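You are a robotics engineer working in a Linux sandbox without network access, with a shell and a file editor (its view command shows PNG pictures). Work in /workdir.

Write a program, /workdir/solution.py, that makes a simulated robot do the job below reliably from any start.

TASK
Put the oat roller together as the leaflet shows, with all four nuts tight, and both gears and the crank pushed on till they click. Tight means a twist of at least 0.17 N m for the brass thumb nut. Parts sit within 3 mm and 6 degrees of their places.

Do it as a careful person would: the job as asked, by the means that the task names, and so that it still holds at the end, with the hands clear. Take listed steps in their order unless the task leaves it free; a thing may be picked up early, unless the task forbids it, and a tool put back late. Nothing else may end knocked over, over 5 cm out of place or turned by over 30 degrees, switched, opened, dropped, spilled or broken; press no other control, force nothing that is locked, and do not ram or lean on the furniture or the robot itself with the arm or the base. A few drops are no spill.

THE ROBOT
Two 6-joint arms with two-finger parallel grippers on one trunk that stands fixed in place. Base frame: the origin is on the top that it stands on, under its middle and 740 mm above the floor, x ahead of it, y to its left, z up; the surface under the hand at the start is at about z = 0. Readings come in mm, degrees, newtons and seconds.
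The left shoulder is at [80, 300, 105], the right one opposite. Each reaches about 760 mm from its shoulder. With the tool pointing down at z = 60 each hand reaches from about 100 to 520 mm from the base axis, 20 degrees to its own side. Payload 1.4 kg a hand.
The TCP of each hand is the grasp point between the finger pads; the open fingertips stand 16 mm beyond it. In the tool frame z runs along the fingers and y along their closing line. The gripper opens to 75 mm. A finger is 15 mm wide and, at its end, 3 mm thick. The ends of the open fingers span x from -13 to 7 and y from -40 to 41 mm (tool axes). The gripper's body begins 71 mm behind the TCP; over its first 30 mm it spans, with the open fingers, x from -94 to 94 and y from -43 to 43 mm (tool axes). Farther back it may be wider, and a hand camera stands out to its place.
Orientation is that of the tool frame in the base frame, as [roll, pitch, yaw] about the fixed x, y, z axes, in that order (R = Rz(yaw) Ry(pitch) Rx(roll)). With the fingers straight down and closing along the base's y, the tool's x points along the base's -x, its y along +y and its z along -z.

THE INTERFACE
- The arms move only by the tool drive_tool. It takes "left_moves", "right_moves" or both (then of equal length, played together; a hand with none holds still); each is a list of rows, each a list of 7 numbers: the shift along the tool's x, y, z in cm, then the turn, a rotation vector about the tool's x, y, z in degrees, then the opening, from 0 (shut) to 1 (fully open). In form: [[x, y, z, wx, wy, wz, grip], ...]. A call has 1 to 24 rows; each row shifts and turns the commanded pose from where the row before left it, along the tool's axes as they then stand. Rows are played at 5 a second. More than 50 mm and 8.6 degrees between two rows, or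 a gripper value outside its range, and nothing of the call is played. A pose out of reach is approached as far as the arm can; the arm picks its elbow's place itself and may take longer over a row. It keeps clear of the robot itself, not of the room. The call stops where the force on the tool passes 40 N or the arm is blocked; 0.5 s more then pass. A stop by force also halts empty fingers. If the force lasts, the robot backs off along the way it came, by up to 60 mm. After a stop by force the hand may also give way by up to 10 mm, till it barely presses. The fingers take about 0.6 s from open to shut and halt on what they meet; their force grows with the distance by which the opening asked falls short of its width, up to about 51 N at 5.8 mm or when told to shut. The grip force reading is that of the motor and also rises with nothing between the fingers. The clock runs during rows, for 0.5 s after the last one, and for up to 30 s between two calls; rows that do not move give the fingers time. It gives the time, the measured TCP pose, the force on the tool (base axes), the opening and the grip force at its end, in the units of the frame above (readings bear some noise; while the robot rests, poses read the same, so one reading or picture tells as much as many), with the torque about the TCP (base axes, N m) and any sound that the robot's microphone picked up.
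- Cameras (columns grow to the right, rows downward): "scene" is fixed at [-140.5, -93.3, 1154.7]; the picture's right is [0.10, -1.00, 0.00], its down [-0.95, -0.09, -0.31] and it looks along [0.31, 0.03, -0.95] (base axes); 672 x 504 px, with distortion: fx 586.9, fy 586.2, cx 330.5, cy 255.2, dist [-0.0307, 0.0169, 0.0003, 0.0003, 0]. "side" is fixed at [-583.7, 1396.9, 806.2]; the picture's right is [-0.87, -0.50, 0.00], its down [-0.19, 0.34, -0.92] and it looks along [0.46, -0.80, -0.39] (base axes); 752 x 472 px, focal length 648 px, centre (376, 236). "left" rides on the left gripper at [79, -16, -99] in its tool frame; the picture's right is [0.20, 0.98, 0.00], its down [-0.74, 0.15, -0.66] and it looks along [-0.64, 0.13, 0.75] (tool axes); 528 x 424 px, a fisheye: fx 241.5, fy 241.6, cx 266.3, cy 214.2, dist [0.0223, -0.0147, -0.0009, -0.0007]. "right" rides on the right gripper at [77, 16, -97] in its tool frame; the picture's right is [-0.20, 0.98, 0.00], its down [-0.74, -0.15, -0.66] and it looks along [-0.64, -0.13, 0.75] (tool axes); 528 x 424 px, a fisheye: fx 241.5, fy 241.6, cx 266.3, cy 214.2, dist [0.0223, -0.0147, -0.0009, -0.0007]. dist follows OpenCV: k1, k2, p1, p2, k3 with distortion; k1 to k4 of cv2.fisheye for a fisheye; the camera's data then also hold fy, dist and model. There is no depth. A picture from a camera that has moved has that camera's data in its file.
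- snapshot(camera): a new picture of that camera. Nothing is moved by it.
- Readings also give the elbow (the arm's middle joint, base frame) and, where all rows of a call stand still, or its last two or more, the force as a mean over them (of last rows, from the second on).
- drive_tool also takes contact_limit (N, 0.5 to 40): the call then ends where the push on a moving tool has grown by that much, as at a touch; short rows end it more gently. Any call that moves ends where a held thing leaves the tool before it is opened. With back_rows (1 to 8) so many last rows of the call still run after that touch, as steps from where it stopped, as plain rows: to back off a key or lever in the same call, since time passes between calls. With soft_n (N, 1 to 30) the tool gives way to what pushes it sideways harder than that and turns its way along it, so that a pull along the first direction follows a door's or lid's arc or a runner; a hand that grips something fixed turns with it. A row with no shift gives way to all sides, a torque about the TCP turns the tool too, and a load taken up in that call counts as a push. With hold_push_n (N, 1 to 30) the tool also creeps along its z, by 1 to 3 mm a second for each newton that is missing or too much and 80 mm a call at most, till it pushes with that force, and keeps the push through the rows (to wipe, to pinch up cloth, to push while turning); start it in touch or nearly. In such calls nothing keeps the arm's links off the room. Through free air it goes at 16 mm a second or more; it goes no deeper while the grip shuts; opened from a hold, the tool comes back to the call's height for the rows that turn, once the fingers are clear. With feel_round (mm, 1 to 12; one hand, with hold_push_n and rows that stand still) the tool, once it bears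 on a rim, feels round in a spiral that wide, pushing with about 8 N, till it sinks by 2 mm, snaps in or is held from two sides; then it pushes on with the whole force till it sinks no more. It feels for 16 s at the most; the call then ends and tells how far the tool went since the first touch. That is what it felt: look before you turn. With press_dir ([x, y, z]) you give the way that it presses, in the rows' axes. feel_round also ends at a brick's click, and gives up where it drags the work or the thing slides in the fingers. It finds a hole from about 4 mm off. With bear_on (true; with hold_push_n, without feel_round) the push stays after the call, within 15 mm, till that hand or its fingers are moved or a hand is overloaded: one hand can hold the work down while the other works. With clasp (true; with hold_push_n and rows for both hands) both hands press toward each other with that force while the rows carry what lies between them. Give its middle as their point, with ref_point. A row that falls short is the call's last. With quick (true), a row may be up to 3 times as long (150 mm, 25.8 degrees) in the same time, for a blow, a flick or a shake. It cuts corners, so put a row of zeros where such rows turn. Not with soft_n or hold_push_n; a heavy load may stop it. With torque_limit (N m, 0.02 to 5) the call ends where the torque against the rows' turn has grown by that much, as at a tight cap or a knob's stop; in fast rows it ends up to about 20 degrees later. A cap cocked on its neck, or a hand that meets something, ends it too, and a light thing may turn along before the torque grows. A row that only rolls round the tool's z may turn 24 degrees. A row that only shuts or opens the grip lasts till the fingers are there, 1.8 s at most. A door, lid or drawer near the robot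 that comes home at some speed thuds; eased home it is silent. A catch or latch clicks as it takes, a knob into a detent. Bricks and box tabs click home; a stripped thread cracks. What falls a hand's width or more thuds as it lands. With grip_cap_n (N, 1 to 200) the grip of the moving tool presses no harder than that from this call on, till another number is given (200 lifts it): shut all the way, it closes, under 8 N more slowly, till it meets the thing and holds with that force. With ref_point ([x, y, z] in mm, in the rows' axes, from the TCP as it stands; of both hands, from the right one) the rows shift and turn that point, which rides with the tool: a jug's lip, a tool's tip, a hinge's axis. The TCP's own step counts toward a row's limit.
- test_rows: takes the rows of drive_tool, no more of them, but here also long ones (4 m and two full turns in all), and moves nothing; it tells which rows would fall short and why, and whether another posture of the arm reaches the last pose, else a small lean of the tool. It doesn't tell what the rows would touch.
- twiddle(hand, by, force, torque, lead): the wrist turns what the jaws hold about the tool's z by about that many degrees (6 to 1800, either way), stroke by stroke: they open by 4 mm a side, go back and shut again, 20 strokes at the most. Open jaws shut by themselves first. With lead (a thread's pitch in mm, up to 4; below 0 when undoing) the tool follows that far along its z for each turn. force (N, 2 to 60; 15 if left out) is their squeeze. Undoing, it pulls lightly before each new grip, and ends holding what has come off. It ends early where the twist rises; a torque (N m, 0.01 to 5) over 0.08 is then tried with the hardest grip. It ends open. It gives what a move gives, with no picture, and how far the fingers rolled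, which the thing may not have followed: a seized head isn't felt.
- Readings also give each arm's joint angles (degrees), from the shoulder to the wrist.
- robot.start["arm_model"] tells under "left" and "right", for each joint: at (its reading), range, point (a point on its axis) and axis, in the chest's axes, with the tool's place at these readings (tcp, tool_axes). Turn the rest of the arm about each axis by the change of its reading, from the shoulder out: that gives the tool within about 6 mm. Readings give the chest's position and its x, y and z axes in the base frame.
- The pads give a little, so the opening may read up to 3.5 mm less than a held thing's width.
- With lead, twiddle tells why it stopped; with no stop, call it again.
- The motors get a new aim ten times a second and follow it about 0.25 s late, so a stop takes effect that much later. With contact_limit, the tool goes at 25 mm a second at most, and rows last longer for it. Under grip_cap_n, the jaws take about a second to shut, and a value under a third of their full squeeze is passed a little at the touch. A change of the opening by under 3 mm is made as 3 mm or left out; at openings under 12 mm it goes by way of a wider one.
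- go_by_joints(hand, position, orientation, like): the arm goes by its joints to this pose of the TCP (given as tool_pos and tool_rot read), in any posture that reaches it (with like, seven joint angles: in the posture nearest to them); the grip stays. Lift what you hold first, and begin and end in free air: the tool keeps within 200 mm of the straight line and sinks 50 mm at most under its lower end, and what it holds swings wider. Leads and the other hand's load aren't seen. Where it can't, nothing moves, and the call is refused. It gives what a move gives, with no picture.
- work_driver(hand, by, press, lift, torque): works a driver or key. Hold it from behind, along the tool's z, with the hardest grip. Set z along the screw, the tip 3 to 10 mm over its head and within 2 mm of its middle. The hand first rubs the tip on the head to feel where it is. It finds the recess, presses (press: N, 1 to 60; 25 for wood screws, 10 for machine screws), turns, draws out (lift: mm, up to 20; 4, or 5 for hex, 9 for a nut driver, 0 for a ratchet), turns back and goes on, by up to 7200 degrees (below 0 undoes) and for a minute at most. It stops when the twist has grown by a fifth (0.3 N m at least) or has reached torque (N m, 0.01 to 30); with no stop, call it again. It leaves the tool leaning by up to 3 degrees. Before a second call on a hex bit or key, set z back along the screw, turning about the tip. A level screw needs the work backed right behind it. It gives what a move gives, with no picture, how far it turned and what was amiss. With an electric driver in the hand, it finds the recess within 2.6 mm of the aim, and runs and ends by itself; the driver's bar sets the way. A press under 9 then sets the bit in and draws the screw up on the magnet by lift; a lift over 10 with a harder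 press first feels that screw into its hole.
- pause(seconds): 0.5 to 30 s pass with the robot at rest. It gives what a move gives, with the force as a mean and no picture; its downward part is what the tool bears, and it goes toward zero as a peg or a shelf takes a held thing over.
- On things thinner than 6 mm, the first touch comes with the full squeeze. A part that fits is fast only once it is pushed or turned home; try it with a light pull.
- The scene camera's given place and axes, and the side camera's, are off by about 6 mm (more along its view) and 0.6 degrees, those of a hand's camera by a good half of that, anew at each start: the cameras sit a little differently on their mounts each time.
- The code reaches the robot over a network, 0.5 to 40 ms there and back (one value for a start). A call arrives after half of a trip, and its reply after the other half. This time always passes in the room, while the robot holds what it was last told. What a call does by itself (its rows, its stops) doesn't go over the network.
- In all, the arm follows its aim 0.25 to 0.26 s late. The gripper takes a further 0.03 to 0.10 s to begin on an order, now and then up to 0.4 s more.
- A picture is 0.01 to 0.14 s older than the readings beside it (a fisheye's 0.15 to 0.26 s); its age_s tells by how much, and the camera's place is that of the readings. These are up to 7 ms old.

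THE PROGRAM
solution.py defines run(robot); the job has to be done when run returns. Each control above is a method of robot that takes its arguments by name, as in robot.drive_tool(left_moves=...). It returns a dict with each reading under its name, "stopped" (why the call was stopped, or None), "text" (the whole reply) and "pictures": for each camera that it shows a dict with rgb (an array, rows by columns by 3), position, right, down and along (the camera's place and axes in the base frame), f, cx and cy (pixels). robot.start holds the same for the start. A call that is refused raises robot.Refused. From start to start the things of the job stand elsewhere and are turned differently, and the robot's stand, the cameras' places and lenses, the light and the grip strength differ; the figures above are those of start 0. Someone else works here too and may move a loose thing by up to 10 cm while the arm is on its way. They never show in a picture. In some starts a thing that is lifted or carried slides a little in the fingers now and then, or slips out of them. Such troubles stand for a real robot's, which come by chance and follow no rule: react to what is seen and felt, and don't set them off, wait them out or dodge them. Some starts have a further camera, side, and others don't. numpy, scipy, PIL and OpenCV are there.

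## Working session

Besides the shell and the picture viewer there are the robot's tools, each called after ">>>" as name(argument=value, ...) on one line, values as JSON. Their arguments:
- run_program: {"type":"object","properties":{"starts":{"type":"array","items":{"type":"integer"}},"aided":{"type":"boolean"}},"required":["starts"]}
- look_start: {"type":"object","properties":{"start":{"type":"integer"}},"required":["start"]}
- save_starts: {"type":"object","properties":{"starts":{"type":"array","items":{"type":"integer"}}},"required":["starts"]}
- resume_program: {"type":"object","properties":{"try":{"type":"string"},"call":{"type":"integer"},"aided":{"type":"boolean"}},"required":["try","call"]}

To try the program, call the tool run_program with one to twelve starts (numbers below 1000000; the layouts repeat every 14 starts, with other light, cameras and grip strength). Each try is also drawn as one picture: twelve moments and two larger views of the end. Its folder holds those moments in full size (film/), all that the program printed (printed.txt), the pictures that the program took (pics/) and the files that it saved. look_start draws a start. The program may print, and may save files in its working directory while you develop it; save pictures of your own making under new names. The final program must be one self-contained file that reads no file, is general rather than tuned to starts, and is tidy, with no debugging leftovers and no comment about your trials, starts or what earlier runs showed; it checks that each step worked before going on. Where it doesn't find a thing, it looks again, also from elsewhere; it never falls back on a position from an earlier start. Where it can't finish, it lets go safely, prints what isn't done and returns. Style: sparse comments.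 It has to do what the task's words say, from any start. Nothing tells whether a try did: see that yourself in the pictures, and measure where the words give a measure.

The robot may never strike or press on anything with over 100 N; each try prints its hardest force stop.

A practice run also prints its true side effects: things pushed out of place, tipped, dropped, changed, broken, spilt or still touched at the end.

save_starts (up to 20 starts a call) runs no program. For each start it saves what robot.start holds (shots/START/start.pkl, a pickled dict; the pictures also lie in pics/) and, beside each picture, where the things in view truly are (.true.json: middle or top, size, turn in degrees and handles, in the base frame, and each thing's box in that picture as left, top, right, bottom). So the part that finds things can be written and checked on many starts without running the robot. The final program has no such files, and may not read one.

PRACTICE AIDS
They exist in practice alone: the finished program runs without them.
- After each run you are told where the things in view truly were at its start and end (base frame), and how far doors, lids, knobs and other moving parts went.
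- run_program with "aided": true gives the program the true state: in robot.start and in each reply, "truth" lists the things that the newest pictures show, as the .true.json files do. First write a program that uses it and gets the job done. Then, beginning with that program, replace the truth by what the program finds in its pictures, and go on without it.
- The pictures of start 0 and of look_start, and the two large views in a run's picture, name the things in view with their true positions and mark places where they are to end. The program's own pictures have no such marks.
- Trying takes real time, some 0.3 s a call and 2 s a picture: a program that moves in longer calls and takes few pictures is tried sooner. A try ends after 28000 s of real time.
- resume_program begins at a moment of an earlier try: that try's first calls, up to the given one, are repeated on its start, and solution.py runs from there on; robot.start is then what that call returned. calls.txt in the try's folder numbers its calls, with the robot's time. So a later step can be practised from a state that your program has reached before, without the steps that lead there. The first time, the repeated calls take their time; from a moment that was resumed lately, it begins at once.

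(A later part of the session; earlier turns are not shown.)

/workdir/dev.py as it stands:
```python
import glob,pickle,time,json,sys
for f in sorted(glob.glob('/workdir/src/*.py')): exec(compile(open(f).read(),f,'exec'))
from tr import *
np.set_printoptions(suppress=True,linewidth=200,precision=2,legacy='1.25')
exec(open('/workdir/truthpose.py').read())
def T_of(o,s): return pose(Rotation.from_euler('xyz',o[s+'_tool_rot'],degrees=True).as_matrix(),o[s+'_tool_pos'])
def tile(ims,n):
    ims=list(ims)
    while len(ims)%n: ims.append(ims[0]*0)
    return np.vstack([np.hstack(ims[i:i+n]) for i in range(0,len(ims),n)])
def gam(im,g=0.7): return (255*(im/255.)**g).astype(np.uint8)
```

```bash
cd /workdir; cat src/j_move.py src/k_haul.py
```

```text
# ---------------------------------------------------------------- rearranging things on the table

def floor_map(points, discs=()):
    """A function that tells how far places on the table are from some points, from discs (x, y, r) and from the trunk."""
    corner, free = np.array(EVERYWHERE[0]), np.ones((525, 350), np.uint8)
    cells = np.clip((points[:, :2] - corner) / 4 + 0.5, 0, (349, 524)).astype(int)
    free[cells[:, 1], cells[:, 0]] = 0
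    for x, y, r in [(0, 0, 50), (-60, 0, 50), *discs]:
        cv2.circle(free, (round((x - corner[0]) / 4), round((y - corner[1]) / 4)), round(r / 4), 0, -1)
    distance = 4 * cv2.distanceTransform(free, cv2.DIST_L2, 5)
    return lambda P: lookup(distance, (P[..., :2] - corner) / 4)


def beyond(value, low, high):
    return np.maximum(np.maximum(low - value, value - high), 0)


def reach_of(arm, P):
    return np.linalg.norm(P[..., :2] - arm.chain.foot[:2], axis=-1)


def finger_spots(thing, outward):
    """Where a fingertip may draw a thing in: hooked over its far top edge, or pressed on its top."""
    P = apply(thing.pose, thing.shape.skin[0])
    centre = P.mean(0)
    P = P[np.abs((P - centre) @ np.cross(UP, outward)) < 5]
    along, top = (P - centre) @ outward, P[:, 2].max()
    spots = [(along[P[:, 2] > top - 2.5].max() + 6, top - 1.6)]
    spots += [(s, P[np.abs(along - s) < 3, 2].max()) for s in (0, -8, -24, -40) if np.any(np.abs(along - s) < 3)]
    return [np.r_[(centre + s * outward)[:2], z] for s, z in spots]


class Mover(Hands):
    def pick_ways(self, thing, skip=()):
        return by_cost(way for arm in self.arms
                       for way in pick_choices(Room(arm, skip, alone=True), thing.kind, thing.pose, grips_of(thing.kind)).some(8))

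    def place_ways(self, thing, places, skip=()):
        rooms = [Room(arm, (thing, *skip), alone=True) for arm in self.arms]
        return by_cost(way for room, place in product(rooms, places)
                       for way in place_choices(room, thing.kind, place, grips_of(thing.kind)).some(max(3, 8 // len(places))))

    def carry_ways(self, things, places, skip=(), extra=()):
        """Ways to take one of some like things straight to one of the places."""
        kind, ways = things[0].kind, []
        for arm in self.arms:
            room = Room(arm, skip, alone=True)
            ends = [place_choices(Room(arm, skip, extra, True), kind, place, grips_of(kind)) for place in places]
            for thing in things:
                first = pick_choices(room, kind, thing.pose, grips_of(kind))
                for k, second in enumerate(ends):
                    for way in cheapest(first, second):
                        way.thing, way.place = thing, k
                        ways.append(way)
        return by_cost(ways)

    def stops(self, thing, lying, zone):
        """Clear places for a thing, within the part of the table that things stood on, and what each costs."""
        space = floor_map(Room(self.arms[0], (thing,), alone=True).points, [*self.reserved, *zone])
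        spots = np.array(list(product(range(-20, 660, 24), range(-720, 721, 24), [0])), float)
        spots = spots[((spots[:, :2] @ self.table[:, :2].T + self.table[:, 2]).max(1) < -0.5 * thing.shape.radius) & (space(spots) > 20)]
        spins = rz(np.arange(0, 1 if thing.kind in ROUND else 360 / len(symmetries(thing.kind)), 20.0))
        lying = moved(lying, -apply(lying, thing.shape.middle) * [1, 1, 0])
        stops = (moved(np.tile(np.eye(4), (len(spots), 1, 1)), spots)[:, None] @ spins @ lying).reshape(-1, 4, 4)
        room = (space(apply(stops, thing.shape.balls[:, :3])) - thing.shape.balls[:, 3]).min(1)
        stops, room = stops[room > 10], room[room > 10]
        awkward = [np.minimum(beyond(reach_of(arm, stops[:, :3, 3]), 230, 500) / 100, 1.5) for arm in self.arms]
        return stops, 25 / np.minimum(room, 60) + np.min(awkward, 0) + 0.4 * np.max(awkward, 0)

    def best_stop(self, thing, lying, givers, takers=(), zone=()):
        """A place where one of the giving ways can leave a thing for one of the taking ways: (giver, pose), or None."""
        kind, legs = thing.kind, [leg for leg in (givers, takers) if leg]
        stops, cost = self.stops(thing, lying, zone)
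        poses = stops[:, None] @ symmetries(kind)[::3 if kind in ROUND else 1]

        def bound(way):
            G = poses @ way.grip.tool
            level = slant(G.reshape(-1, 1, 4, 4)).reshape(G.shape[:2])
            return (level + np.maximum(strain(way.arm, G), strain(way.arm, G @ shift(z=-42)))).min(1)

        def exact(leg, way, T):
            if leg is givers:
                return place_choices(rooms[way.arm], kind, Place(T), [way.grip]).exact(0)[0]
            return pick_choices(Room(way.arm, (thing,), [(thing.shape, T)], True), kind, T, [way.grip]).exact(0)[0]

        rooms = {arm: Room(arm, (thing,), alone=True) for arm in self.arms}
        tables, best = [np.array([way.cost + bound(way) for way in leg]) for leg in legs] if len(stops) else [], (np.inf, None)
        for tries in range(200 if tables else 0):
            total = cost + sum(table.min(0) for table in tables)
            s = total.argmin()
            if total[s] + 0.3 + tries / 20 >= best[0]:
                break
            near, found = np.linalg.norm(stops[:, :2, 3] - stops[s, :2, 3], axis=1) < 40, cost[s]
            chosen = [table[:, s].argmin() for table in tables]
            for leg, table, i in zip(legs, tables, chosen):
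                true = leg[i].cost + exact(leg, leg[i], stops[s])
                table[i, near] += np.clip(true - table[i, s], 0, 1.5)
                found += true
            cost[s] += 1
            if found < best[0]:
                best = found, (givers[chosen[0]], stops[s])
        return best[1]

    def relay(self, thing, givers, takers=(), zone=()):
        found = self.best_stop(thing, thing.pose if thing.pose[2, 3] < 30 else thing.stood, givers, takers, zone)
        log('RELAY', thing.kind, np.round(thing.middle), len(givers), len(takers), found and np.round(found[1][:2, 3]))  #D
        if found:
            self.pick(thing, found[0])
            self.set_down(found[0].arm, found[1])
        return bool(found)

    def put_aside(self, thing, zone=(), busy=()):
        if not self.relay(thing, self.lay_hold(thing, busy), (), zone):
            raise Trouble('there is no room for the %s' % thing.kind)

    def make_way(self, plan, busy):
        """Puts aside the loose thing that is most in the way of a plan; False if the plan fails even without them all."""
        others = [t for t in self.loose() if t not in busy and t.kind not in ROLLERS]
        ways = plan(others) if others and len(busy) < 4 else []
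        if not ways:
            return False
        zone = ways[0].zone

        def distance(thing):
            balls = placed(thing.pose, thing.shape.balls)
            return (cdist(balls[:, :3], zone[:, :3]) - balls[:, 3:] - zone[:, 3]).min()

        blocker = min(others, key=distance)
        log('MAKE WAY', blocker.kind, distance(blocker), [t.kind for t in busy])  #D
        self.put_aside(blocker, zone[zone[:, 2] - zone[:, 3] < 2 * blocker.middle[2] + 10][:, [0, 1, 3]], busy)
        return True

    def lay_hold(self, thing, busy=()):
        """Ways to pick a thing up, once others are out of the way and it has been drawn within reach."""
        busy, failed = (*busy, thing), 0
        for _ in range(12):
            ways = self.pick_ways(thing)
            if ways:
                return ways
            if not self.make_way(lambda skip: self.pick_ways(thing, skip), busy):
                ways = self.draw_ways(thing)
                if ways:
                    failed += not self.draw(thing, ways[failed // 2 % len(ways)], min(5 + 2.5 * failed, 10))
                elif not self.make_way(lambda skip: self.draw_ways(thing, skip), busy):
                    break
        raise Trouble('the %s cannot be reached' % thing.kind)

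    def draw_ways(self, thing, skip=()):
        """For each spot of a far thing, the best way to draw it nearer with a fingertip."""
        arm = min(self.arms, key=lambda a: reach_of(a, thing.middle))
        room, balls = Room(arm, (thing, *skip), alone=True), placed(thing.pose, thing.shape.balls)
        space, radial = floor_map(room.points), unit((thing.middle - arm.chain.foot) * [1, 1, 0])
        skin, wanted = apply(thing.pose, thing.shape.skin[0][::3]), np.clip(reach_of(arm, thing.middle) - 615, 35, 70)
        found = {}
        for angle, length in product((0, 15, -15, 30, -30, 45, -45), (wanted, 30) if reach_of(arm, thing.middle) > 560 else ()):
            outward = apply(rz(angle), radial)
            steps = np.outer(np.linspace(0, -length, 5), outward)
            gaps = space(skin + steps[:, None]).min(1)
            if gaps[1:].min() < min(gaps[0], 8):
                continue
            for k, spot in enumerate(finger_spots(thing, outward)):
                own = k / 2 + (angle / 30) ** 2 + (wanted - length) / 25 + 10 / min(gaps[-1] + 3, 30)
                if k in found and found[k].cost < own + 1:
                    continue
                G = touches(spot, UP, radial, (-12, 0, 12), range(34, 76, 3), 13)
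                G = G[apply(G, hand_shape(13, arm.chain.sign).hull)[..., 2].min(-1) > 3]
                paths = np.stack([moved(G, 2.5 * UP), moved(G, 16 * UP), moved(G, 2.5 * UP + steps[-1])], 1)
                for way in Choices(room, [Grip(np.eye(4), spot, 0, own)], paths[None], (0,)).some(1) if len(G) else []:
                    way.step, way.swept = steps[-1], np.vstack([balls + [*step, 0] for step in steps])
                    found[k] = min(way, found.get(k, way), key=lambda w: w.cost)
        return by_cost(found.values())

    def draw(self, thing, way, force):
        """Draws a thing along the table with a fingertip; True if it followed."""
        arm, G = way.arm, moved(way.path[0], -2.5 * UP)
        point, start, offset = apply(inv(G), way.grip.centre), thing.middle, moved(G, -thing.middle)
        log('DRAW', thing.kind, np.round(thing.middle), round(reach_of(arm, thing.middle)), np.round(G[:3, :3].T, 2).tolist(), way.grip.centre - start, way.step, round(way.cost, 1), force)  #D
        self.go(arm, arm.joints_for(moved(G, 28 * UP + 40 * unit(way.step)))[0], 13)
        self.world.loosen(thing, spread((0, 0, thing.kind not in ROUND), (1, 1, 0)), flat_axes(thing))
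        self.sight(arm, thing)
        arm.line(moved(offset, thing.middle + 16 * UP + 12 * unit(way.step)))
        self.sight(arm, thing)
        G, start, push = moved(offset, thing.middle), thing.middle, (point, -force * UP)
        arm.line(moved(G, 5 * UP), 5)
        log('over', apply(arm.pose, point) - apply(G, point), arm.force, arm.q, arm.stopped)  #D
        arm.line(G, 3, trust=0, push=push)
        log('pressed', apply(arm.pose, point) - apply(G, point), arm.force, arm.stopped)  #D
        arm.line(moved(G, way.step), 8, trust=0, push=push)
        log('drawn', apply(arm.pose, point) - apply(G, point), arm.force, arm.stopped)  #D
        arm.line(moved(G, way.step + 25 * UP), 8, trust=0)
        view, T = View(arm.picture()), thing.pose
        for share in (0.9, 0.5, 0):
            self.world.put_on_table(thing, moved(T, share * way.step), 8, 10)
            arm.look(view)
            if (thing.match or 0) > 0.45:
                log('after', thing.middle - start, thing.match)  #D
                return np.linalg.norm(thing.middle - start) > 12
        self.refind(thing)
        return np.linalg.norm(thing.middle - start) > 12


# ---------------------------------------------------------------- bringing the base to where it can be worked on

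SWING = 170.0
XS, YS, YAWS = np.arange(-40, 810, 10.0), np.arange(-760, 770, 10.0), np.arange(0, 360, 6.0)
RELAY_COST = 1.5


def spin(v, angle):
    c, s = np.cos(angle), np.sin(angle)
    return np.stack([c * v[..., 0] - s * v[..., 1], s * v[..., 0] + c * v[..., 1]], -1)


def trail(stud, step, pieces=4):
    """How the base (x, y, yaw in radians, from where it stood) swings behind a stud that is drawn along a step."""
    states, yaw = [], np.zeros(stud.shape[:-1])
    for k in range(pieces):
        lever = unit(spin(stud, yaw))
        yaw = yaw + (lever[..., 0] * step[..., 1] - lever[..., 1] * step[..., 0]) / pieces / SWING
        states.append(np.concatenate([stud + step * (k + 1) / pieces - spin(stud, yaw), yaw[..., None]], -1))
    return np.stack(states, -2)


STROKES = np.array([(stud, length * spin(unit(stud), np.radians(angle))) for stud in STUDS
                    for angle in range(-100, 101, 25) for length in (45, 80, 120)])
TRAILS = trail(STROKES[:, 0], STROKES[:, 1])


def flat_pose(state):
    return moved(rz(np.degrees(state[..., 2])), state * [1, 1, 0])


def flat_state(T):
    return np.r_[T[:2, 3], np.radians(yaw_of(T))]


def onward(state, move):
    return np.concatenate([state[..., :2] + spin(move, state[..., 2]), state[..., 2:] + move[..., 2:]], -1)


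def cell(state):
    return (np.round(np.degrees(state[..., 2]) / 6).astype(int) % len(YAWS),
            *(np.clip(np.round((state[..., k] - ticks[0]) / 10).astype(int), 0, len(ticks) - 1) for k, ticks in enumerate((XS, YS))))


def contacts(outlines, margin):
    """For each yaw and place of the base, one bit for each outline that it comes near."""
    ring = margin * spin(np.array([1.0, 0]), np.arange(8) * np.pi / 4)
    plate = (np.array(list(product((-85, 85), (-72, 72))))[:, None] + ring).reshape(-1, 2)
    bits = np.zeros((len(YAWS), len(XS), len(YS)), np.int32)
    for k, outline in enumerate(outlines):
        outline = outline[ConvexHull(outline[:, :2]).vertices, :2] - (XS[0], YS[0])
        for layer, yaw in zip(bits, np.radians(YAWS)):
            P = np.round(1.6 * (outline[:, None] + spin(plate, yaw)).reshape(-1, 2)[:, ::-1]).astype(np.int32)
            layer |= cv2.fillConvexPoly(np.zeros_like(layer), cv2.convexHull(P), 1 << k, shift=4)
    return bits


def outline(thing):
    return apply(thing.pose, thing.shape.hull)


class Hauler(Mover):
    def roller_tables(self, arm, kind):
        """The cost of taking a roller from the cradle to its seat, as the first and as the second, by the base's distance and turn."""
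        grips, place = grips_of(kind), SEATS[kind][0]
        others = [t for t in self.loose() + [self.base] if t.kind not in ROLLERS]
        ways = pick_choices(Room(arm, others, alone=True), kind, self.world.of(kind)[0].pose, grips).some(len(grips))
        bases = np.array([shift(*arm.chain.foot[:2]) @ shift(r) for r in range(180, 661, 20)])[:, None] @ rz(np.arange(0, 360, 10.0))
        mate = ROLLERS[kind == ROLLERS[0]]
        kit = [apply(seat.goal, shape_of('frame').skin[0]) for seat in SEATS['frame']] + [shape_of('base').skin[0]]
        kit, beside = np.vstack([P[P[:, 2] > 75][::2] for P in kit]), apply(SEATS[mate][0].goal, shape_of(mate).skin[0])
        tables = np.full((2, *bases.shape[:2]), 9.0)
        for way in ways:
            hand = hand_shape(round(way.grip.opening(2)), arm.chain.sign)
            for G in (place.goals(kind) @ way.grip.tool)[::2]:
                if G[2, 2] < -0.2 and hand.depth(apply(inv(G), kit)).min() > 1.5:
                    cost = way.cost + 0.6 * G[2, 1] ** 2 + strain(arm, bases[..., None, :, :] @ place.paths(G)[[0, 3, 4]]).max(-1)
                    for table in tables[:1 + (hand.depth(apply(inv(G), beside)).min() > 1.5)]:
                        np.minimum(table, cost, out=table)
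        return tables + 10 * (tables == 9) + 0.3 * maximum_filter(tables, (1, 3, 3), mode=('nearest', 'nearest', 'wrap'))

    def awkwardness(self):
        """For each yaw and place of the base, what it would cost to put the kit together there."""
        yaw, P = np.radians(YAWS)[:, None, None], np.dstack(np.meshgrid(XS, YS, indexing='ij'))
        gears, rollers, cost = [], [], np.zeros((len(YAWS), len(XS), len(YS)))
        for arm in self.arms:
            d, r = P - arm.chain.foot[:2], reach_of(arm, P)
            turned = np.degrees(yaw - np.arctan2(d[..., 1], d[..., 0])) % 360
            gears.append((beyond(r, 345, 445) / 18) ** 2 + (beyond(turned, 125, 235) / 12) ** 2)
            at = np.clip(np.round((r - 180) / 20).astype(int), 0, 24), np.round(turned / 10).astype(int) % 36
            rollers.append([table[at] for kind in ROLLERS for table in self.roller_tables(arm, kind)])
        fluted, fluted_last, black, black_last = np.min(rollers, 0)
        cost += np.min(gears, 0) + 0.6 * np.minimum(fluted + black_last, black + fluted_last)
        tall = floor_map(apply(self.world.of('leaflet')[0].pose, shape_of('leaflet').skin[0]))
        for ahead, room in ((0, 175), (150, 110), (220, 110)):
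            cost += np.minimum((beyond(tall(P + spin(np.array([ahead, 0]), yaw)), room, np.inf) / 20) ** 2, 9)
        for thing in self.loose():
            cost += 0.6 * np.all([(reach_of(arm, thing.middle) > 640) | (reach_of(arm, P) > 520) for arm in self.arms], 0)
            arm = min(self.arms, key=lambda a: reach_of(a, thing.middle))
            if reach_of(arm, thing.middle) > 560 or thing.kind in ROLLERS:
                lane = floor_map(np.linspace(arm.chain.foot, thing.middle, 200))
                cost += np.minimum((beyond(lane(P), 150, np.inf) / 40) ** 2, 3) * (reach_of(arm, thing.middle) > 480)
        for corner in product((-85, 85), (-72, 72)):
            cost[((P + spin(np.array(corner), yaw)) @ self.table[:, :2].T + self.table[:, 2]).max(-1) > 25] = np.inf
        return cost

    def base_route(self, awkward, stuck, barred):
        """The cheapest strokes for the base, the states that it passes, and the things that must make way."""
        free = [t for t in self.loose() if t.kind not in ROLLERS and t not in stuck and min(reach_of(a, t.middle) for a in self.arms) < 640]
        fixed = [outline(t) for t in self.world.known if t not in free and t is not self.base]
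        fixed += [*np.split(FOOT_PLATES, 2), np.array(list(product((-100, 45), (-45, 45))))]
        blocked = (contacts(fixed, 8) > 0) | (awkward == np.inf)
        touched, crowded = (contacts(list(map(outline, free)), margin) for margin in (6, 26))
        finish = awkward + 1.5 * (contacts(fixed, 26) > 0)
        hope = np.where(blocked, np.inf, finish).astype(np.float32)
        for _, (axis, step) in product(range(36), enumerate((0.13, 0.07, 0.07))):
            np.minimum(hope, np.minimum(np.roll(hope, 1, axis), np.roll(hope, -1, axis)) + np.float32(step), out=hope)
        start = flat_state(self.base.pose)
        states, cost, bits, strokes = start[None], np.zeros(1), np.zeros(1, np.int32), np.zeros((1, 0), int)
        best = np.inf, [], 0
        for depth in range(12):
            last = bits | crowded[cell(states)] * bool(depth)
            total = cost + RELAY_COST * np.bitwise_count(last) + np.minimum(finish[cell(states)], 1e4)
            if total.min() < best[0]:
                best = total.min(), strokes[total.argmin()], last[total.argmin()]
            passed = onward(states[:, None, None], TRAILS)
            ends = [states[:, None, :2] + spin(v, states[:, None, 2]) for v in (STROKES[:, 0], STROKES.sum(1))]
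            effort = np.min([sum((beyond(reach_of(arm, end), 230, 520) / 70) ** 2 for end in ends) for arm in self.arms], 0)
            allowed = (effort < 5) & ~blocked[cell(passed)].any(-1)
            if not depth:
                allowed[0, barred] = False
            i, k = np.nonzero(allowed)
            states, cost, strokes = passed[i, k, -1], cost[i] + 1 + effort[i, k], np.c_[strokes[i], k]
            bits = bits[i] | np.bitwise_or.reduce(touched[cell(passed[i, k])], -1)
            order = np.argsort(cost + RELAY_COST * np.bitwise_count(bits) + hope[cell(states)])
            order = order[np.sort(np.unique(np.ravel_multi_index([c[order] // 2 for c in cell(states)], hope.shape), return_index=True)[1])][:2500]
            states, cost, bits, strokes = states[order], cost[order], bits[order], strokes[order]
            if not len(order) or cost.min() + hope.min() > best[0]:
                break
        passed = [start]
        for k in best[1]:
            passed += list(onward(passed[-1], TRAILS[k]))
        log('ROUTE', round(best[0], 1), list(best[1]), 'from', start * [1, 1, 57.3], 'to', passed[-1] * [1, 1, 57.3], round(finish[cell(passed[-1])], 1), round(hope.min(), 1), [t.kind for k, t in enumerate(free) if best[2] >> k & 1])  #D
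        return list(best[1]), passed, [t for k, t in enumerate(free) if best[2] >> k & 1]

    def reserve(self, states):
        end = flat_pose(states[-1])
        self.reserved = [(*apply(flat_pose(state), (x, y, 0))[:2], 52) for state in states for x, y in product((-52, 0, 52), (-38, 38))]
        self.reserved += [(*apply(end, (x, 0, 0))[:2], r) for x, r in ((0, 135), (130, 55), (190, 55))]

    def haul_ways(self, stroke):
        base, (stud, step) = self.base, STROKES[stroke]
        grips = [g for g in grips_of('base') if np.allclose(g.centre[:2], stud)]
        force, ways = base.pose[:3, :3] @ np.r_[3.5 * unit(step), 10], []
        for arm in self.arms:
            ends = []
            for T in (base.pose, base.pose @ flat_pose(TRAILS[stroke, -1])):
                room, G = Room(arm, (base,), [(base.shape, T)], True), T @ np.array([g.tool for g in grips])[:, None]
                ends.append(Choices(room, grips, pick_paths(G), (6, 4), wrench(room, G, force)))
            ways += cheapest(*ends)
        return by_cost(ways)

    def haul(self, stroke, way):
        """Takes most of the base's weight at one stud and draws it along the table."""
        base, arm, (stud, step) = self.base, way.arm, STROKES[stroke]
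        self.grasp(base, way)
        arm.fingers(0)
        if not 1.5 < arm.opening < 8:
            raise Trouble('the grip on a stud failed')
        B, point, tool = base.pose, apply(inv(arm.hold.tool), arm.hold.centre), inv(base.pose) @ arm.pose
        start = apply(arm.pose, point)
        for lift in range(16, 32, 3):
            push = point, B[:3, :3] @ np.r_[5 * unit(step), lift]
            arm.line(moved(B @ tool, 4 * UP), 3, trust=0, push=push)
            log('lift', lift, arm.opening, apply(arm.pose, point) - start, arm.force, arm.torque, round(gap(arm.pose, B @ tool)[1], 1))  #D
            if apply(arm.pose, point)[2] > start[2] + 8 or abs(arm.force[2]) > 25 or arm.stopped:
                break
        way_points = moved(B @ flat_pose(TRAILS[stroke]) @ tool, 4 * UP)
        arm.follow(arm.joints_for(way_points)[0], 7, trust=0, push=push)
        log('hauled', arm.opening, apply(arm.pose, point) - apply(way_points[-1], point), arm.force, arm.torque, round(gap(arm.pose, way_points[-1])[1], 1), arm.stopped)  #D
        T = B @ flat_pose(trail(stud, ((apply(arm.pose, point) - start) @ B[:3, :3])[:2])[-1])
        self.world.put(base, T, None, spread((0.05, 0.05, 2 + np.linalg.norm(step) / 20), (2, 2, 0.1)), shift(*stud))
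        arm.line(T @ tool, 3, trust=0)
        arm.fingers(arm.hold.opening(way.spare))
        arm.resync()
        arm.retreat(42)
        self.sight(arm, base)
        log('after', flat_state(T) * [1, 1, 57.3], flat_state(base.pose) * [1, 1, 57.3], base.match, 'planned', flat_state(B @ flat_pose(TRAILS[stroke, -1])) * [1, 1, 57.3], 'stud', stud, 'step', step)  #D

    def bring_base(self):
        awkward, stuck, barred, hauls = self.awkwardness(), [], [], 0
        for _ in range(36):
            in_the_way = []
            try:
                self.review()
                strokes, states, in_the_way = self.base_route(awkward, stuck, barred)
                if not strokes or hauls > 13:
                    break
                self.reserve(states)
                if in_the_way:
                    in_the_way.sort(key=lambda t: np.linalg.norm(t.middle - self.base.middle))
                    self.put_aside(in_the_way[0])
                    continue
                barred.append(strokes[0])
                for way in self.haul_ways(strokes[0])[:1]:
                    self.haul(strokes[0], way)
                    barred, hauls = [], hauls + 1
            except Trouble as trouble:
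                stuck += [t for t in in_the_way[:1] if not t.lost]
                self.recover(trouble)
        self.reserve([flat_state(self.base.pose)])

    def recover(self, trouble):
        """Frees the hands after a step went wrong."""
        log('TROUBLE', repr(trouble), traceback.format_exc() if not isinstance(trouble, Trouble) else '')  #D
        if self.tried:
            self.tried.cost, self.tried = self.tried.cost + 0.8, None
        for arm in self.arms:
            arm.resync()
            if arm.held:
                self.put_back(arm)
            elif arm.pose[2, 3] < 230:
                if arm.grip < arm.opening - 1:
                    arm.fingers(arm.opening + 10)
                arm.retreat(30)

    def put_back(self, arm):
        thing, place = arm.held, arm.place
        if place and place.left(thing.pose) < place.entry + 8 and gap(place.at(place.left(thing.pose)), thing.pose)[0] < 12:
            arm.line(place.at(place.entry + 16 - place.left(thing.pose), arm.pose), 4, trust=0)
        self.check_hold(arm, 2)
        grip, room = Grip(inv(thing.rel), arm.hold.centre, arm.hold.width, 0), Room(arm, alone=True, slack=2.5)
        if thing.kind in ROLLERS or place_choices(room, thing.kind, Place(thing.stood), [grip]).some(1):
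            return self.set_down(arm, thing.stood)
        found = self.best_stop(thing, thing.stood, [SimpleNamespace(arm=arm, grip=grip, cost=0)])
        if not found:
            raise Trouble('there is no room for the %s' % thing.kind)
        self.set_down(arm, found[1])
```

```bash
cd /workdir; cat src/l_job.py src/z_dev.py e.py mk.sh mall.sh lg.sh
```

```text
# ---------------------------------------------------------------- the job

CARRIERS = {'fluted roller': 'frame', 'black roller': 'frame', 'white gear': 'black roller', 'brass gear': 'fluted roller',
            'crank': 'fluted roller', 'hopper': 'bar', 'lid': 'hopper'}
CLICKING = ('white gear', 'brass gear', 'crank')
RING = rz(np.arange(0, 360, 60.0))[:, :3, 0]
PRESS_SPOTS = {'frame': [(0, -30, 82), (0, 0, 82), (0, 30, 82)], 'bar': [(0, -26, 9.8), (0, 26, 9.8)],
               'white gear': 9 * RING + (0, 0, 12), 'brass gear': 10 * RING + (0, 0, 12), 'crank': [(17, 0, 0), (17, 0, -5)]}
NUT_TRAVEL = 1960


class Job(Hauler):
    def anchor(self, kind):
        """The kit's frame as it is given by the parts that a kind of part sits on."""
        carriers = self.world.of(CARRIERS.get(kind))
        if not carriers:
            return self.base.pose
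        own = [(-40, 0, 0), (40, 0, 0)] if len(carriers) == 1 else [(0, 0, 0)]
        due, found = (np.vstack([apply(T, own) for T in poses]) for poses in zip(*[(t.seat.goal, t.rel) for t in carriers]))
        angle = np.angle(complex(*(found[1] - found[0])[:2]) / complex(*(due[1] - due[0])[:2]), True)
        return self.base.pose @ shift(*found.mean(0)) @ rz(angle) @ shift(*-due.mean(0))

    def fetch(self, kind, seats):
        """Gets a part into a hand that can put it in one of the seats: (arm, seat)."""
        relays = 0
        for _ in range(10):
            self.review()
            things, places = self.loose(kind), [seat.on(self.anchor(kind)) for seat in seats]
            direct = self.carry_ways(things, places)
            takers = self.place_ways(things[0], places)
            log('FETCH', kind, [round(w.cost, 1) for w in direct[:3]], [round(w.cost, 1) for w in takers[:3]])  #D
            if kind in ROLLERS and not direct:
                if not self.make_way(lambda skip: self.carry_ways(things, places, skip), things):
                    if not self.make_way(lambda skip: self.place_ways(things[0], places, skip), things):
                        break
            elif not takers and not direct:
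                if not self.make_way(lambda skip: self.place_ways(things[0], places, skip), ()):
                    break
            else:
                thing = direct[0].thing if direct else min(things, key=lambda t: np.linalg.norm(t.middle - self.base.middle))
                if not direct or (takers and not relays and kind not in ROLLERS and direct[0].cost > takers[0].cost + 3.5):
                    givers, relays = self.lay_hold(thing), relays + 1
                    if not direct and self.carry_ways([thing], places) or self.relay(thing, givers, takers):
                        continue
                    if not direct:
                        self.put_aside(thing, [(*thing.middle[:2], 60)])
                        continue
                self.pick(direct[0].thing, direct[0])
                return direct[0].arm, seats[direct[0].place]
        raise Trouble('the %s cannot be brought to its place' % kind)

    def mount(self, kind):
        taken = [t.seat.goal[:3, 3] for t in self.world.of(kind) if t.seat]
        arm, seat = self.fetch(kind, [s for s in SEATS[kind] if not any(np.allclose(s.goal[:3, 3], p) for p in taken)])
        thing = arm.held
        turn, spare = self.insert(arm, lambda: seat.on(self.anchor(kind)))
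        place = seat.on(self.anchor(kind))
        if kind in ('frame', 'box'):
            self.slide(arm, place, turn, place.short + 4)
            arm.line(moved(place.at(place.short + 2), place.lean) @ turn @ inv(thing.rel), 3, trust=0)
        arm.clicked = False
        if kind in CLICKING:
            self.slide(arm, place, turn, 3)
            if place.push and not arm.clicked:
                self.push(arm, place.goal @ turn @ inv(thing.rel), thing.rel[:3, 3], place.out, (6, 12, 18, 24, 30))
        elif not self.slide(arm, place, turn, place.short, place.lean) and place.left(thing.pose) > place.short + 6:
            raise Trouble('the %s sticks on its way in' % kind)
        thing.seat, thing.clicked = copy(seat), arm.clicked
        thing.seat.goal = seat.goal @ turn
        self.let_go(arm, arm.hold.opening(spare), self.base)
        return thing, arm

    def misfit(self, thing, arm=None):
        """Looks how a part sits: how far it is from home along its way in, across it, and by what angle; None if it does not show."""
        seat, about = thing.seat, shift(*thing.shape.middle)
        self.world.loosen(self.base, spread((0, 0, 0.3), (0.5, 0.5, 0)))
        for _ in range(2):
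            arm = arm or self.vantage(thing.middle, 170)
            if thing.kind == 'crank':
                self.find_swing(arm, thing)
            else:
                self.world.loosen(thing, spread((0, 1, 1) if thing.kind in ROLLERS else (1, 1, thing.kind not in ROUND), 1.2), about)
                arm.look()
            self.world.widen(arm, arm.view, thing, [spread((0, k, k) if thing.kind in ROLLERS else (k, k, 0), k) for k in (2.5, 6)], about)
            if (thing.match or 0) > 0.38:
                place, axis = seat.on(self.anchor(thing.kind)), int(np.abs(seat.out @ seat.goal[:3, :3]).argmax())
                left, axis = place.left(thing.pose), 0 if thing.kind in ROLLERS else axis
                tilt = np.degrees(np.arccos(min(place.goal[:3, axis] @ thing.pose[:3, axis], 1)))
                aside, angle = gap(place.at(left), thing.pose)
                log('MISFIT', thing.kind, round(thing.match, 2), np.round([left, aside, tilt, angle], 1), self.off(thing, place, np.eye(4)))  #D
                return left, aside, tilt if thing.kind in ROUND + ROLLERS + CLICKING else angle
            log('MISFIT', thing.kind, thing.match)  #D
            arm = None
        return None

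    def find_swing(self, arm, crank):
        """Finds at what angle the crank hangs on its shaft."""
        view, rel, trials = View(arm.picture()), crank.rel, []
        hanging = shift(*rel[:3, 3])
        for T in (rel, hanging, blend(rel, hanging, 0.5), rel):
            saved, P = self.world.keep(), self.world.P.copy()
            T = max(trials, key=lambda trial: trial[0])[1] if len(trials) == 3 else T
            self.world.put(crank, T, self.base, spread((8, 1.5, 1.5), (2, 0.5, 0.5)))
            arm.look(view)
            trials.append((crank.match or 0, T))
            if len(trials) < 4:
                self.world.P = P
                self.world.correct(saved, np.zeros(len(P)))

    def finish(self, thing, arm):
        """Checks that a part is home, and presses or screws it home or takes it up again if it is not."""
        kind, seat = thing.kind, thing.seat
        for tries in range(4):
            misfit = self.misfit(thing, arm)
            if misfit is None:
                if self.has_fallen(thing):
                    break
                misfit = 0, 0, 0
            left, aside, angle = misfit
            if kind == 'nut' and aside < 4:
                if thing.clicked and left < 2.2:
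                    return
                arm = self.screw(thing, arm)
            elif left < 2 and aside < 2.8 and angle < 5 and (thing.clicked or kind not in CLICKING or tries > 1):
                return
            elif kind in PRESS_SPOTS and aside < 5:
                spots = np.array(PRESS_SPOTS[kind], float)
                heights = apply(thing.rel, spots) @ seat.out
                forces = (8, 16, 24, 32, 40, 48) if kind in CLICKING else (5, 10 + 5 * tries)
                arm = self.press(thing, seat.on(self.anchor(kind)), spots[heights > heights.max() - 1.2], forces, 14 * (kind in ROUND))
                thing.clicked |= arm.clicked
                self.world.put(thing, moved(thing.rel, -left / 2 * seat.out), self.base, spread(0.5, 0.5 + abs(left) / 2 * np.abs(seat.out @ thing.rel[:3, :3])))
            else:
                self.world.hand_over(thing, None)
                thing.seat = None
                break
        raise Trouble('the %s does not sit right' % kind)

    def has_fallen(self, thing):
        """Whether a part that does not show in its seat lies on the table instead."""
        rel, spot = thing.rel, self.base.middle[:2]
        if self.find([thing], [self.shoot(self.scene)], (spot - 260, spot + 260), 0.8):
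            thing.seat = None
            return True
        self.world.put(thing, rel, self.base, spread(1, 1))
        return False

    def sweep(self, arm, nut):
        """The longest clear arc of tool poses round a nut, in the tightening direction, with its worth."""
        room, found = Room(arm, (nut,), alone=True), [(-9, None)]
        axis = shift(*nut.pose[:2, 3], self.base.pose[2, 3] + BAR_TOP + 12.5)
        for lean in (-45, -35, -25, -15, 0):
            G = axis @ rz(-np.arange(0, 360, 10.0)) @ DOWN @ ry(lean) @ shift(z=-10)
            Q, margin = arm.joints_for(G, False)
            clear = [m > 5 and room.crowding(T[None], 34) < 1 for T, m in zip(G, margin)]
            for i in np.flatnonzero(clear):
                arc = [i]
                for k in np.arange(i + 1, i + 19) % 36:
                    if not clear[k] or np.abs(Q[k] - Q[arc[-1]]).max() > 22:
                        break
                    arc.append(k)
                arc = arc[:len(arc) - 1 + len(arc) % 2]
                found.append((len(arc) + min(margin[arc].min(), 20) / 20 + lean / 100, G[arc]))
        return max(found, key=lambda f: f[0])

    def run_down(self, arm, nut, arc):
        """Spins a nut with quick, light strokes to just short of its seat."""
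        aims = list(arm.chain.forward(arm.joints_for(arc[::2])[0]))
        for _ in range(50):
            count = min(len(aims), int((NUT_TRAVEL - nut.turned) / 20) + 1)
            if count < 3:
                break
            here = int(np.argmin([gap(arm.aim, A)[1] for A in aims]))
            back = [arm.aim] + aims[here::-1][1:] + aims[:1]
            done = arm.play(back + aims[:count], [34] * len(back) + [20] * count, quick=True)
            nut.turned += 20 * (count - 1 if done else np.argmin([gap(arm.aim, A)[1] for A in aims]))
            log('stroke', nut.turned, arm.stopped, round(self.twist(arm, nut), 2), arm.opening, arm.squeeze, arm.force)  #D
        arm.resync()

    def twist(self, arm, nut):
        return arm.torque[2] + np.cross(arm.pose[:3, 3] - nut.pose[:3, 3], arm.force)[2] / 1000

    def tighten(self, arm, nut, arc):
        """Turns a nut on with the hardest grip until it resists well beyond the twist asked for."""
        Q = arm.joints_for(arc)[0]
        for _ in range(2500 // (10 * len(arc))):
            here = int(np.abs(Q - arm.q).sum(1).argmin())
            arm.fingers(34)
            arm.follow(Q[here::-1], trust=0, rest=1, quick=True)
            arm.fingers(0)
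            if not 19 < arm.opening < 26:
                raise Trouble('the grip on a nut failed')
            arm.follow(Q[1:], trust=0, rest=0, torque_limit=0.22)
            log('tighten', arm.stopped, self.twist(arm, nut), arm.opening, arm.force, int(np.abs(Q - arm.q).sum(1).argmin()))  #D
            if arm.stopped or self.twist(arm, nut) > 0.18:
                T = arm.pose
                for extra in (4, 9, 14):
                    arm.line(shift(*nut.pose[:3, 3]) @ rz(-extra) @ shift(*-nut.pose[:3, 3]) @ T, trust=0, rest=0)
                    log('  more', extra, self.twist(arm, nut), arm.opening, arm.force)  #D
                    if self.twist(arm, nut) > 0.35:
                        return True
        return False

    def screw(self, nut, near):
        self.world.pin(nut, nut.seat.at(nut.seat.left(nut.rel)), nut.seat.play)
        _, arc, arm = max(((*self.sweep(a, nut), a) for a in self.arms), key=lambda f: f[0] + 2 * (f[2] is near))
        if arc is None or len(arc) < 5:
            raise Trouble('a nut cannot be turned')
        log('ARC', arm.side, len(arc), arc[0][:3, 2])  #D
        start = int(np.argmin([gap(arm.pose, G)[1] for G in arc[::2]])) * 2
        self.go(arm, arm.joints_for(arc[start] @ shift(z=-30))[0], 34)
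        arm.look()
        arc = moved(arc, apply(self.base.pose, nut.seat.goal[:3, 3]) + 12.5 * UP - apply(arc[0], (0, 0, 10)))
        arm.line(arc[start])
        arm.settle(arc[start], (0, 0, 10), within=0.6)
        self.run_down(arm, nut, arc)
        self.world.put(nut, nut.seat.at(0.5), self.base, spread((0.2, 0.2, 0.01), (0.2, 0.2, 2)))
        nut.clicked = self.tighten(arm, nut, arc)
        arm.resync()
        arm.fingers(34)
        arm.retreat()
        return arm

    def roller_order(self):
        others = [t for t in self.loose() if t.kind not in ROLLERS]

        def cost(order):
            (a, b), places = (self.world.of(kind) for kind in order), [SEATS[kind][0].on(self.anchor(kind)) for kind in order]
            ways = self.carry_ways(a, places[:1], others), self.carry_ways(b, places[1:], others + a, [(a[0].shape, places[0].goal)])
            log('ORDER', order, [w and round(w[0].cost, 1) for w in ways])  #D
            return sum(found[0].cost if found else 50 for found in ways)

        return min((ROLLERS, ROLLERS[::-1]), key=cost)

    def fit(self, kind):
        """Fits one more part of a kind."""
        thing, arm = next(((t, None) for t in self.world.of(kind) if t.seat and not t.done), None) or self.mount(kind)
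        self.finish(thing, arm)
        if kind != 'crank':
            self.world.pin(thing, inv(self.base.pose) @ self.anchor(kind) @ thing.seat.goal, thing.seat.play)
        thing.done, self.tried = True, None
        show_truth(self, kind)  #D

    def persist(self, step, *arguments):
        for tries_left in range(5, -1, -1):
            try:
                return step(*arguments)
            except Exception as trouble:
                self.free_hands(trouble)
                if not tries_left:
                    raise

    def free_hands(self, trouble):
        for _ in range(3):
            with suppress(Exception):
                return self.recover(trouble)
        for arm in self.arms:
            if arm.held:
                self.abandon(arm)

    def abandon(self, arm):
        """Lowers the held thing until it meets something, and lets go."""
        thing = arm.held
        with suppress(Trouble):
            arm.line(moved(arm.pose, -outline(thing)[:, 2].min() * UP), 8, trust=0, contact_limit=5)
        self.let_go(arm, arm.hold.opening(3), None)
        thing.lost = True

    def assemble(self):
        self.persist(self.survey)
        self.persist(self.bring_base)
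        for kinds in (('frame', 'box'), None, ('bar', 'nut', *CLICKING, 'hopper', 'lid')):
            for kind in kinds or self.roller_order():
                for _ in range(COUNT[kind]):
                    self.persist(self.fit, kind)


import pickle, time, os, traceback
np.set_printoptions(suppress=True, linewidth=250, precision=2, legacy='1.25')
LOG = None
T0 = time.time()


def log(*a):
    global LOG
    LOG = LOG or open('log.txt', 'w')
    print('%d %.0f' % (Counter.n, time.time() - T0), *a, file=LOG, flush=True)


class Counter:
    n, pics, truth = 0, 0, {}

    def __init__(self, robot):
        self.robot, self.start, self.Refused = robot, robot.start, robot.Refused

    def __getattr__(self, name):
        def call(**kw):
            r = getattr(self.robot, name)(**kw)
            Counter.n += 1
            Counter.last = {**getattr(Counter, 'last', {}), 'truth': None, **r}
            return r
        return call


def note(self, reply):
    odd = [l for l in reply.get('text', '').split('\n') if l and not l.startswith(('left_', 'right_', 'chest', 'clock', 'picture', 'stops so far')) and 'joints allow' not in l]
    if odd and 'pictures' in reply and not reply['pictures']: log('   !', odd)


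def drawn(self, tracks, before):
    log('  look', self.side, 'pic%d' % Counter.n, np.round(gap(before, self.camera), 1), ' '.join('%s%.0f' % (getattr(t.thing, 'kind', 'F')[:3], t.quality * 100) for t in tracks))
    os.makedirs('ov', exist_ok=True)
    im = cv2.resize((255 * (self.view.rgb[..., ::-1] / 255) ** 0.7).astype(np.uint8), None, fx=2, fy=2, interpolation=cv2.INTER_CUBIC)
    for t in tracks:
        for p in t.uv: im[int(np.clip(2 * p[1] + 1, 0, 847)), int(np.clip(2 * p[0] + 1, 0, 1055))] = (0, 255, 0) if t.quality > 0.38 else (0, 0, 255)
    cv2.imwrite('ov/%d.jpg' % Counter.n, im, [1, 92])


Arm.note, Arm.drawn = note, drawn


class Saver(pickle.Pickler):
    def persistent_id(self, o):
        if isinstance(o, Counter): return 'robot'
        if isinstance(o, View): return 'none'
        if isinstance(o, type) and globals().get(o.__name__) is o and o.__module__ == Job.__module__: return 'class ' + o.__name__
        if isinstance(o, Shape): return 'shape ' + next(k for k in list(COUNT) + list(ROLLERS) if shape_of(k) is o)


class Loader(pickle.Unpickler):
    def persistent_load(self, k):
        return self.robot if k == 'robot' else None if k == 'none' else globals()[k[6:]] if k.startswith('class') else shape_of(k[6:])


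def checkpoint(job, name):
    log('CHECKPOINT', name, 'call', Counter.n)
    with open('ck_%s.pkl' % name, 'wb') as f: Saver(f).dump((job, Counter.n))


def restore(path, robot):
    l = Loader(open(path, 'rb')); l.robot = robot
    job, Counter.n = l.load()
    return job


import glob, json


def scene_log(job, shot):
    log('  scene', ' '.join('%s%s' % (t.kind[:3], '--' if t.match is None else '%.0f' % (100 * t.match)) for t in job.world.known if t.kind != 'leaflet'))
    r = Counter.last
    if r.get('truth') and job.table is not None:
        errs = []
        for k, T in true_world(r['truth']):
            if k != 'cradle' and T[2, 3] < 26 and not any(gap(t.pose, T)[0] < 14 for t in job.world.of(k)):
                if np.abs(apply(inv(job.base.pose), T[:3, 3])[:2]).max() > 90: errs.append('%s %s' % (k, np.round(T[:2, 3])))
        if errs: log('  TRUTH differs', errs)


Chart.tried = lambda *a: None


def show_truth(job, *names):
    r = job.robot.snapshot(camera='scene')
    if not r.get('truth'): return
    B = [T for k, T in true_world(r['truth']) if k == 'base']
    if not B: return log('TRUTH no base')
    B = inv(B[0])
    log('TRUTH base', inv(B)[:2, 3], round(yaw_of(inv(B))), *['%s%s%d' % (KIND[t['name']][:3], np.round(apply(B, t['centre']), 1), wrap(t['yaw'] + yaw_of(B))) for t in r['truth'] if KIND.get(t['name']) in names and np.abs(apply(B, t['centre'])[:2]).max() < 130])


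def run(robot):
    robot = Counter(robot)
    job = Job(robot)
    try: number = int(os.getcwd().split('start')[-1])
    except Exception: number = -1
    log('cwd', os.getcwd(), os.cpu_count())
    nuts = number in NUT_STARTS

    def step(f, *a):
        if time.time() - T0 > TIME_CAP: return False
        try:
            job.persist(f, *a); log('STEP OK', f.__name__, *a, 'clock', Counter.last.get('clock')); return True
        except Exception:
            log('STEP FAILED', f.__name__, *a, traceback.format_exc()[-600:]); return False

    if step(job.survey) and step(job.bring_base):
        for kinds in (('frame', 'box'), None, ('bar', *('nut',) * nuts, *CLICKING, 'hopper', 'lid')):
            for kind in kinds or job.roller_order():
                for _ in range(COUNT[kind]):
                    if not step(job.fit, kind) and kind in ('frame', *ROLLERS): return log('END')
    for arm in job.arms:
        with suppress(Exception): job.park(arm)
    log('END')


NUT_STARTS, TIME_CAP = (46, 47), 4500
cat src/*.py truthpose.py e.py > solution.py
export OMP_NUM_THREADS=1 OPENBLAS_NUM_THREADS=1
S=$1; shift
echo $@ | tr ' ' '\n' | xargs -P2 -I{} sh -c "timeout 900 python3 mock.py {} $S > /tmp/mock/{}.txt 2>&1"
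for i in $@; do echo "$i: hauls $(grep -c 'PICK base' /tmp/mock/$i.txt) relays $(grep -c RELAY /tmp/mock/$i.txt) draws $(grep -c DRAW /tmp/mock/$i.txt) troubles $(grep -c TROUBLE /tmp/mock/$i.txt) $(tail -1 /tmp/mock/$i.txt | cut -c1-150)"; done
# lg.sh RUN FROM TO [all]: compact log between two call numbers
awk -v a=$2 -v b=$3 '$1 ~ /^[0-9]+$/ && $1>=a && $1<=b {$2=""; print}' runs/$1/log.txt | { if [ -z "$4" ]; then grep -vE "  look|  scene|settle|  ! .\"stopped in"; else cat; fi; } | sed -E 's/([0-9]\.[0-9]{2})[0-9]+/\1/g; s/stopped in row [0-9]+ \([a-z]+ hand\)://; s/the force on the tool changed.*/CONTACT/' | cut -c1-${W:-200}
```

```bash
cd /workdir; cat mock.py; cat truthpose.py; cat fd.py; free -m; nproc; df -h /workdir | tail -1
```

```text
# kinematic stand-in for the robot: no pictures, perfect tracking; for debugging the planner
exec(open('dev.py').read())
import os
exec(open('plot.py').read())
LAY=pickle.load(open('layouts.pkl','rb'))
class Mock:
    class Refused(Exception): pass
    def __init__(s,st):
        s.start=st; s.T={k:T_of(st,k) for k in('left','right')}; s.g={k:75. for k in s.T}; s.job=None; s.rows=0; s.width=0
    def reply(s):
        r={'text':'heard: snap','stopped':None,'pictures':{}}
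        for k,T in s.T.items():
            r.update({k+'_tool_pos':T[:3,3].copy(),k+'_tool_rot':Rotation.from_matrix(T[:3,:3]).as_euler('xyz',degrees=True),k+'_opening':s.g[k],k+'_finger_force':0,k+'_force':[0,0,0],k+'_wrist_torque':[0,0,0.4]})
        return r
    def drive_tool(s,**kw):
        for k in s.T:
            for r in kw.get(k+'_moves',[]):
                m=3 if kw.get('quick') else 1; assert np.linalg.norm(r[:3])<=5*m and np.linalg.norm(r[3:6])<=8.6*m
                s.T[k]=nudge(s.T[k],np.r_[np.radians(r[3:6]),np.array(r[:3])*10]); s.g[k]=r[6]*75; s.rows+=1
                if r[6]==0: s.g[k]=s.width
        return s.reply()
def fake_look(self,view=None):
    Counter.pics+=1; self.view=None
    for t in self.world.things:
        t.match=0.9
        if t.kind in('bar','box') and t.seat and t.parent is not self: t.rel=t.seat.goal
Arm.look=fake_look; Arm.picture=lambda s:None; Arm.note=lambda *a:None
View=lambda p:None
STIFFNESS=STIFFNESS*1e4
_grasp=Hands.grasp
def grasp(self,thing,way):
    self.robot.robot.width=way.grip.width; return _grasp(self,thing,way)
Hands.grasp=grasp
_screw=Job.screw
def screw(self,*a):
    self.robot.robot.width=23; return _screw(self,*a)
Job.screw=screw
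def review(self):
    Counter.pics+=1
    for t in self.world.things: t.lost=False
Scout.review=review
QUIET=('settle','closed','in hand','bite','down','slide','push','on','tighten','  more','MISFIT','stroke','lift','hauled','after','over','pressed','drawn')
def log(*a):
    if a[0] not in QUIET: print('%d %.1f'%(Counter.n,time.time()-T0),*a,flush=True)
def show_truth(*a): pass
def mock_job(i,seed=0):
    robot=Counter(Mock(start(i))); job=Job(robot); rng=np.random.default_rng(seed); L=list(LAY[i])
    if sum(k=='nut' for k,T in L)<4: L.append(('nut',shift(150,230)))
    for k,T in L:
        t=[t for t in job.world.of(k) if t.lost][0]; job.world.put_on_table(t,T,2,2)
    if seed:
        for a in job.arms: a.error[a.ZERO]=rng.normal(size=6)*[1,1,1,3,3,3]; a.error[a.STAND]=rng.normal(size=6)*spread((0.8,0.8,0.01),(8,8,4))
    def survey():
        for arm in job.arms: arm.follow([np.r_[arm.q[0], PARKED[:4], arm.q[5]], np.r_[-45, PARKED]], 42)
        corners = [apply(t.pose, t.shape.hull) for t in job.world.things] + [FOOT_PLATES, [(-48, 0, 0)]]
        job.table = ConvexHull(np.vstack(corners)[:, :2]).equations
    job.survey=survey
    return job
if __name__=='__main__':
    i=int(sys.argv[1]); job=mock_job(i,int(sys.argv[2]) if len(sys.argv)>2 else 0); B=job.base.pose
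    _bb=job.bring_base
    def bb():
        _bb(); cv2.imwrite('/tmp/mock/%d.png'%i,draw_layout([(t.kind,t.pose) for t in job.world.things],str(i),[B]))
    job.bring_base=bb
    try: job.assemble(); print('DONE',end=' ')
    except Trouble as e: print('FAILED',e,end=' ')
    print('pics',Counter.pics,'rows',job.robot.robot.rows,'calls',Counter.n,'cpu',round(time.time()-T0))
KIND={'oat roller base':'base','side frame':'frame','bearing bar':'bar','fluted roller':'fluted roller','black roller':'black roller','oat hopper':'hopper','hopper lid':'lid','flake box':'box','brass gear':'brass gear','white gear':'white gear','roller crank':'crank','brass thumb nut':'nut'}
def true_pose(t):
    k=KIND[t['name']]; x,y,z=t['centre']; a=t['yaw']
    if k=='frame': return shift(x,y,0)@rz(a)@shift(-7)
    if k=='box': return shift(x,y,0)@rz(a)@shift(0,10.5)
    if k=='fluted roller': return shift(x,y,25.5)@rz(a+90)@shift(-14)
    if k=='black roller': return shift(x,y,25.5)@rz(a+90)@shift(-7)
    if k=='crank': return shift(x,y,11)@rz(a-90)@rx(90)@shift(-30.5,0,27.5)
    return shift(x,y,0)@rz(a)
def true_world(tr):
    W=[(KIND[t['name']],true_pose(t)) for t in tr if t['name'] in KIND]; d=dict(W)
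    if 'fluted roller' in d and 'black roller' in d:
        c=(d['fluted roller'][:3,3]+d['black roller'][:3,3])/2; W.append(('cradle',pose(d['fluted roller'][:3,:3],[c[0],c[1],0])))
    return W
# offline test of the finder on the saved surveys
exec(open('sv.py').read().split("def calibrated")[0])
ArmModel.grip=75
def errs(kind,T,TR):
    best=(999,999)
    for k,G in TR:
        if k==kind:
            sh=shape_of(k); d=np.linalg.norm(apply(T,sh.middle)-apply(G,sh.middle)); a=gap(T,G)[1]
            if k in ROUND: a=0
            if k in('bar','lid','hopper'): a=min(a,180-a)
            best=min(best,(d,a))
    return best
def survey(n,verbose=True):
    S=pickle.load(open('runs/021_start%d/shots.pkl'%n,'rb')); W=World(); arms=[ArmModel(W,s) for s in('left','right')]; eye=FixedEye(W,S[0]['pic']); TR=layout_truth(n); shots=[]; L=[]
    Chart.tried=lambda s,k,c,e,m,T:L.append((k,c,e,*errs(k,T,TR),m,*T[:2,3],yaw_of(T)))
    def shoot(s):
        for a,q,o in zip(arms,s['q'],s['opening']): a.q,a.opening=q,o
        e=eye if s['cam']=='scene' else arms[s['cam']=='right']; shots.append(Shot(W,e,s['pic'])); return e
    def report(tag):
        print(n,tag,'%.0fs'%(time.time()-t0),' '.join('%s:%s'%(t.kind[:3],'--' if t.lost else '%d,%d,%d'%(*t.pose[:2,3],yaw_of(t.pose)) if t.kind=='leaflet' else '%.0f/%.0f'%errs(t.kind,t.pose,TR)) for t in W.things),'SURE',*['%s %.2f'%(t.kind[:3],t.sure) for t in W.of(*TWO_WAYS)],flush=True)
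    t0=time.time(); shoot(S[0]); shoot(S[1]); Chart(W,shots,EVERYWHERE).find(W.things,0.9); report('scene'); L1=L[:]; L.clear()
    for s in S[2:]:
        if s['cam']=='scene': continue
        e=shoot(s)
        for _ in range(1 if e.settled else 2):
            e.forget_play(0); tr=W.observe(e,shots[-1].view,None,True); e.looks+=sum(t.quality>0.5 for t in tr)>2
    for t in W.things: t.lost=True
    t0=time.time(); Chart(W,shots,EVERYWHERE).find(W.things,0.66); report('all  ')
    return W,shots,L1,L
if __name__=='__main__':
    out={}
    for n in map(int,sys.argv[1:]):
        W,shots,L1,L=survey(n); out[n]=(L1,L,[(t.kind,t.pose,t.lost) for t in W.things]); pickle.dump(out[n],open('/tmp/fd%d.pkl'%n,'wb'))
               total        used        free      shared  buff/cache   available
Mem:            3984         354        3603          13         254        3629
Swap:              0           0           0
2
/dev/vda        252G  3.2G   78G   4% /
```

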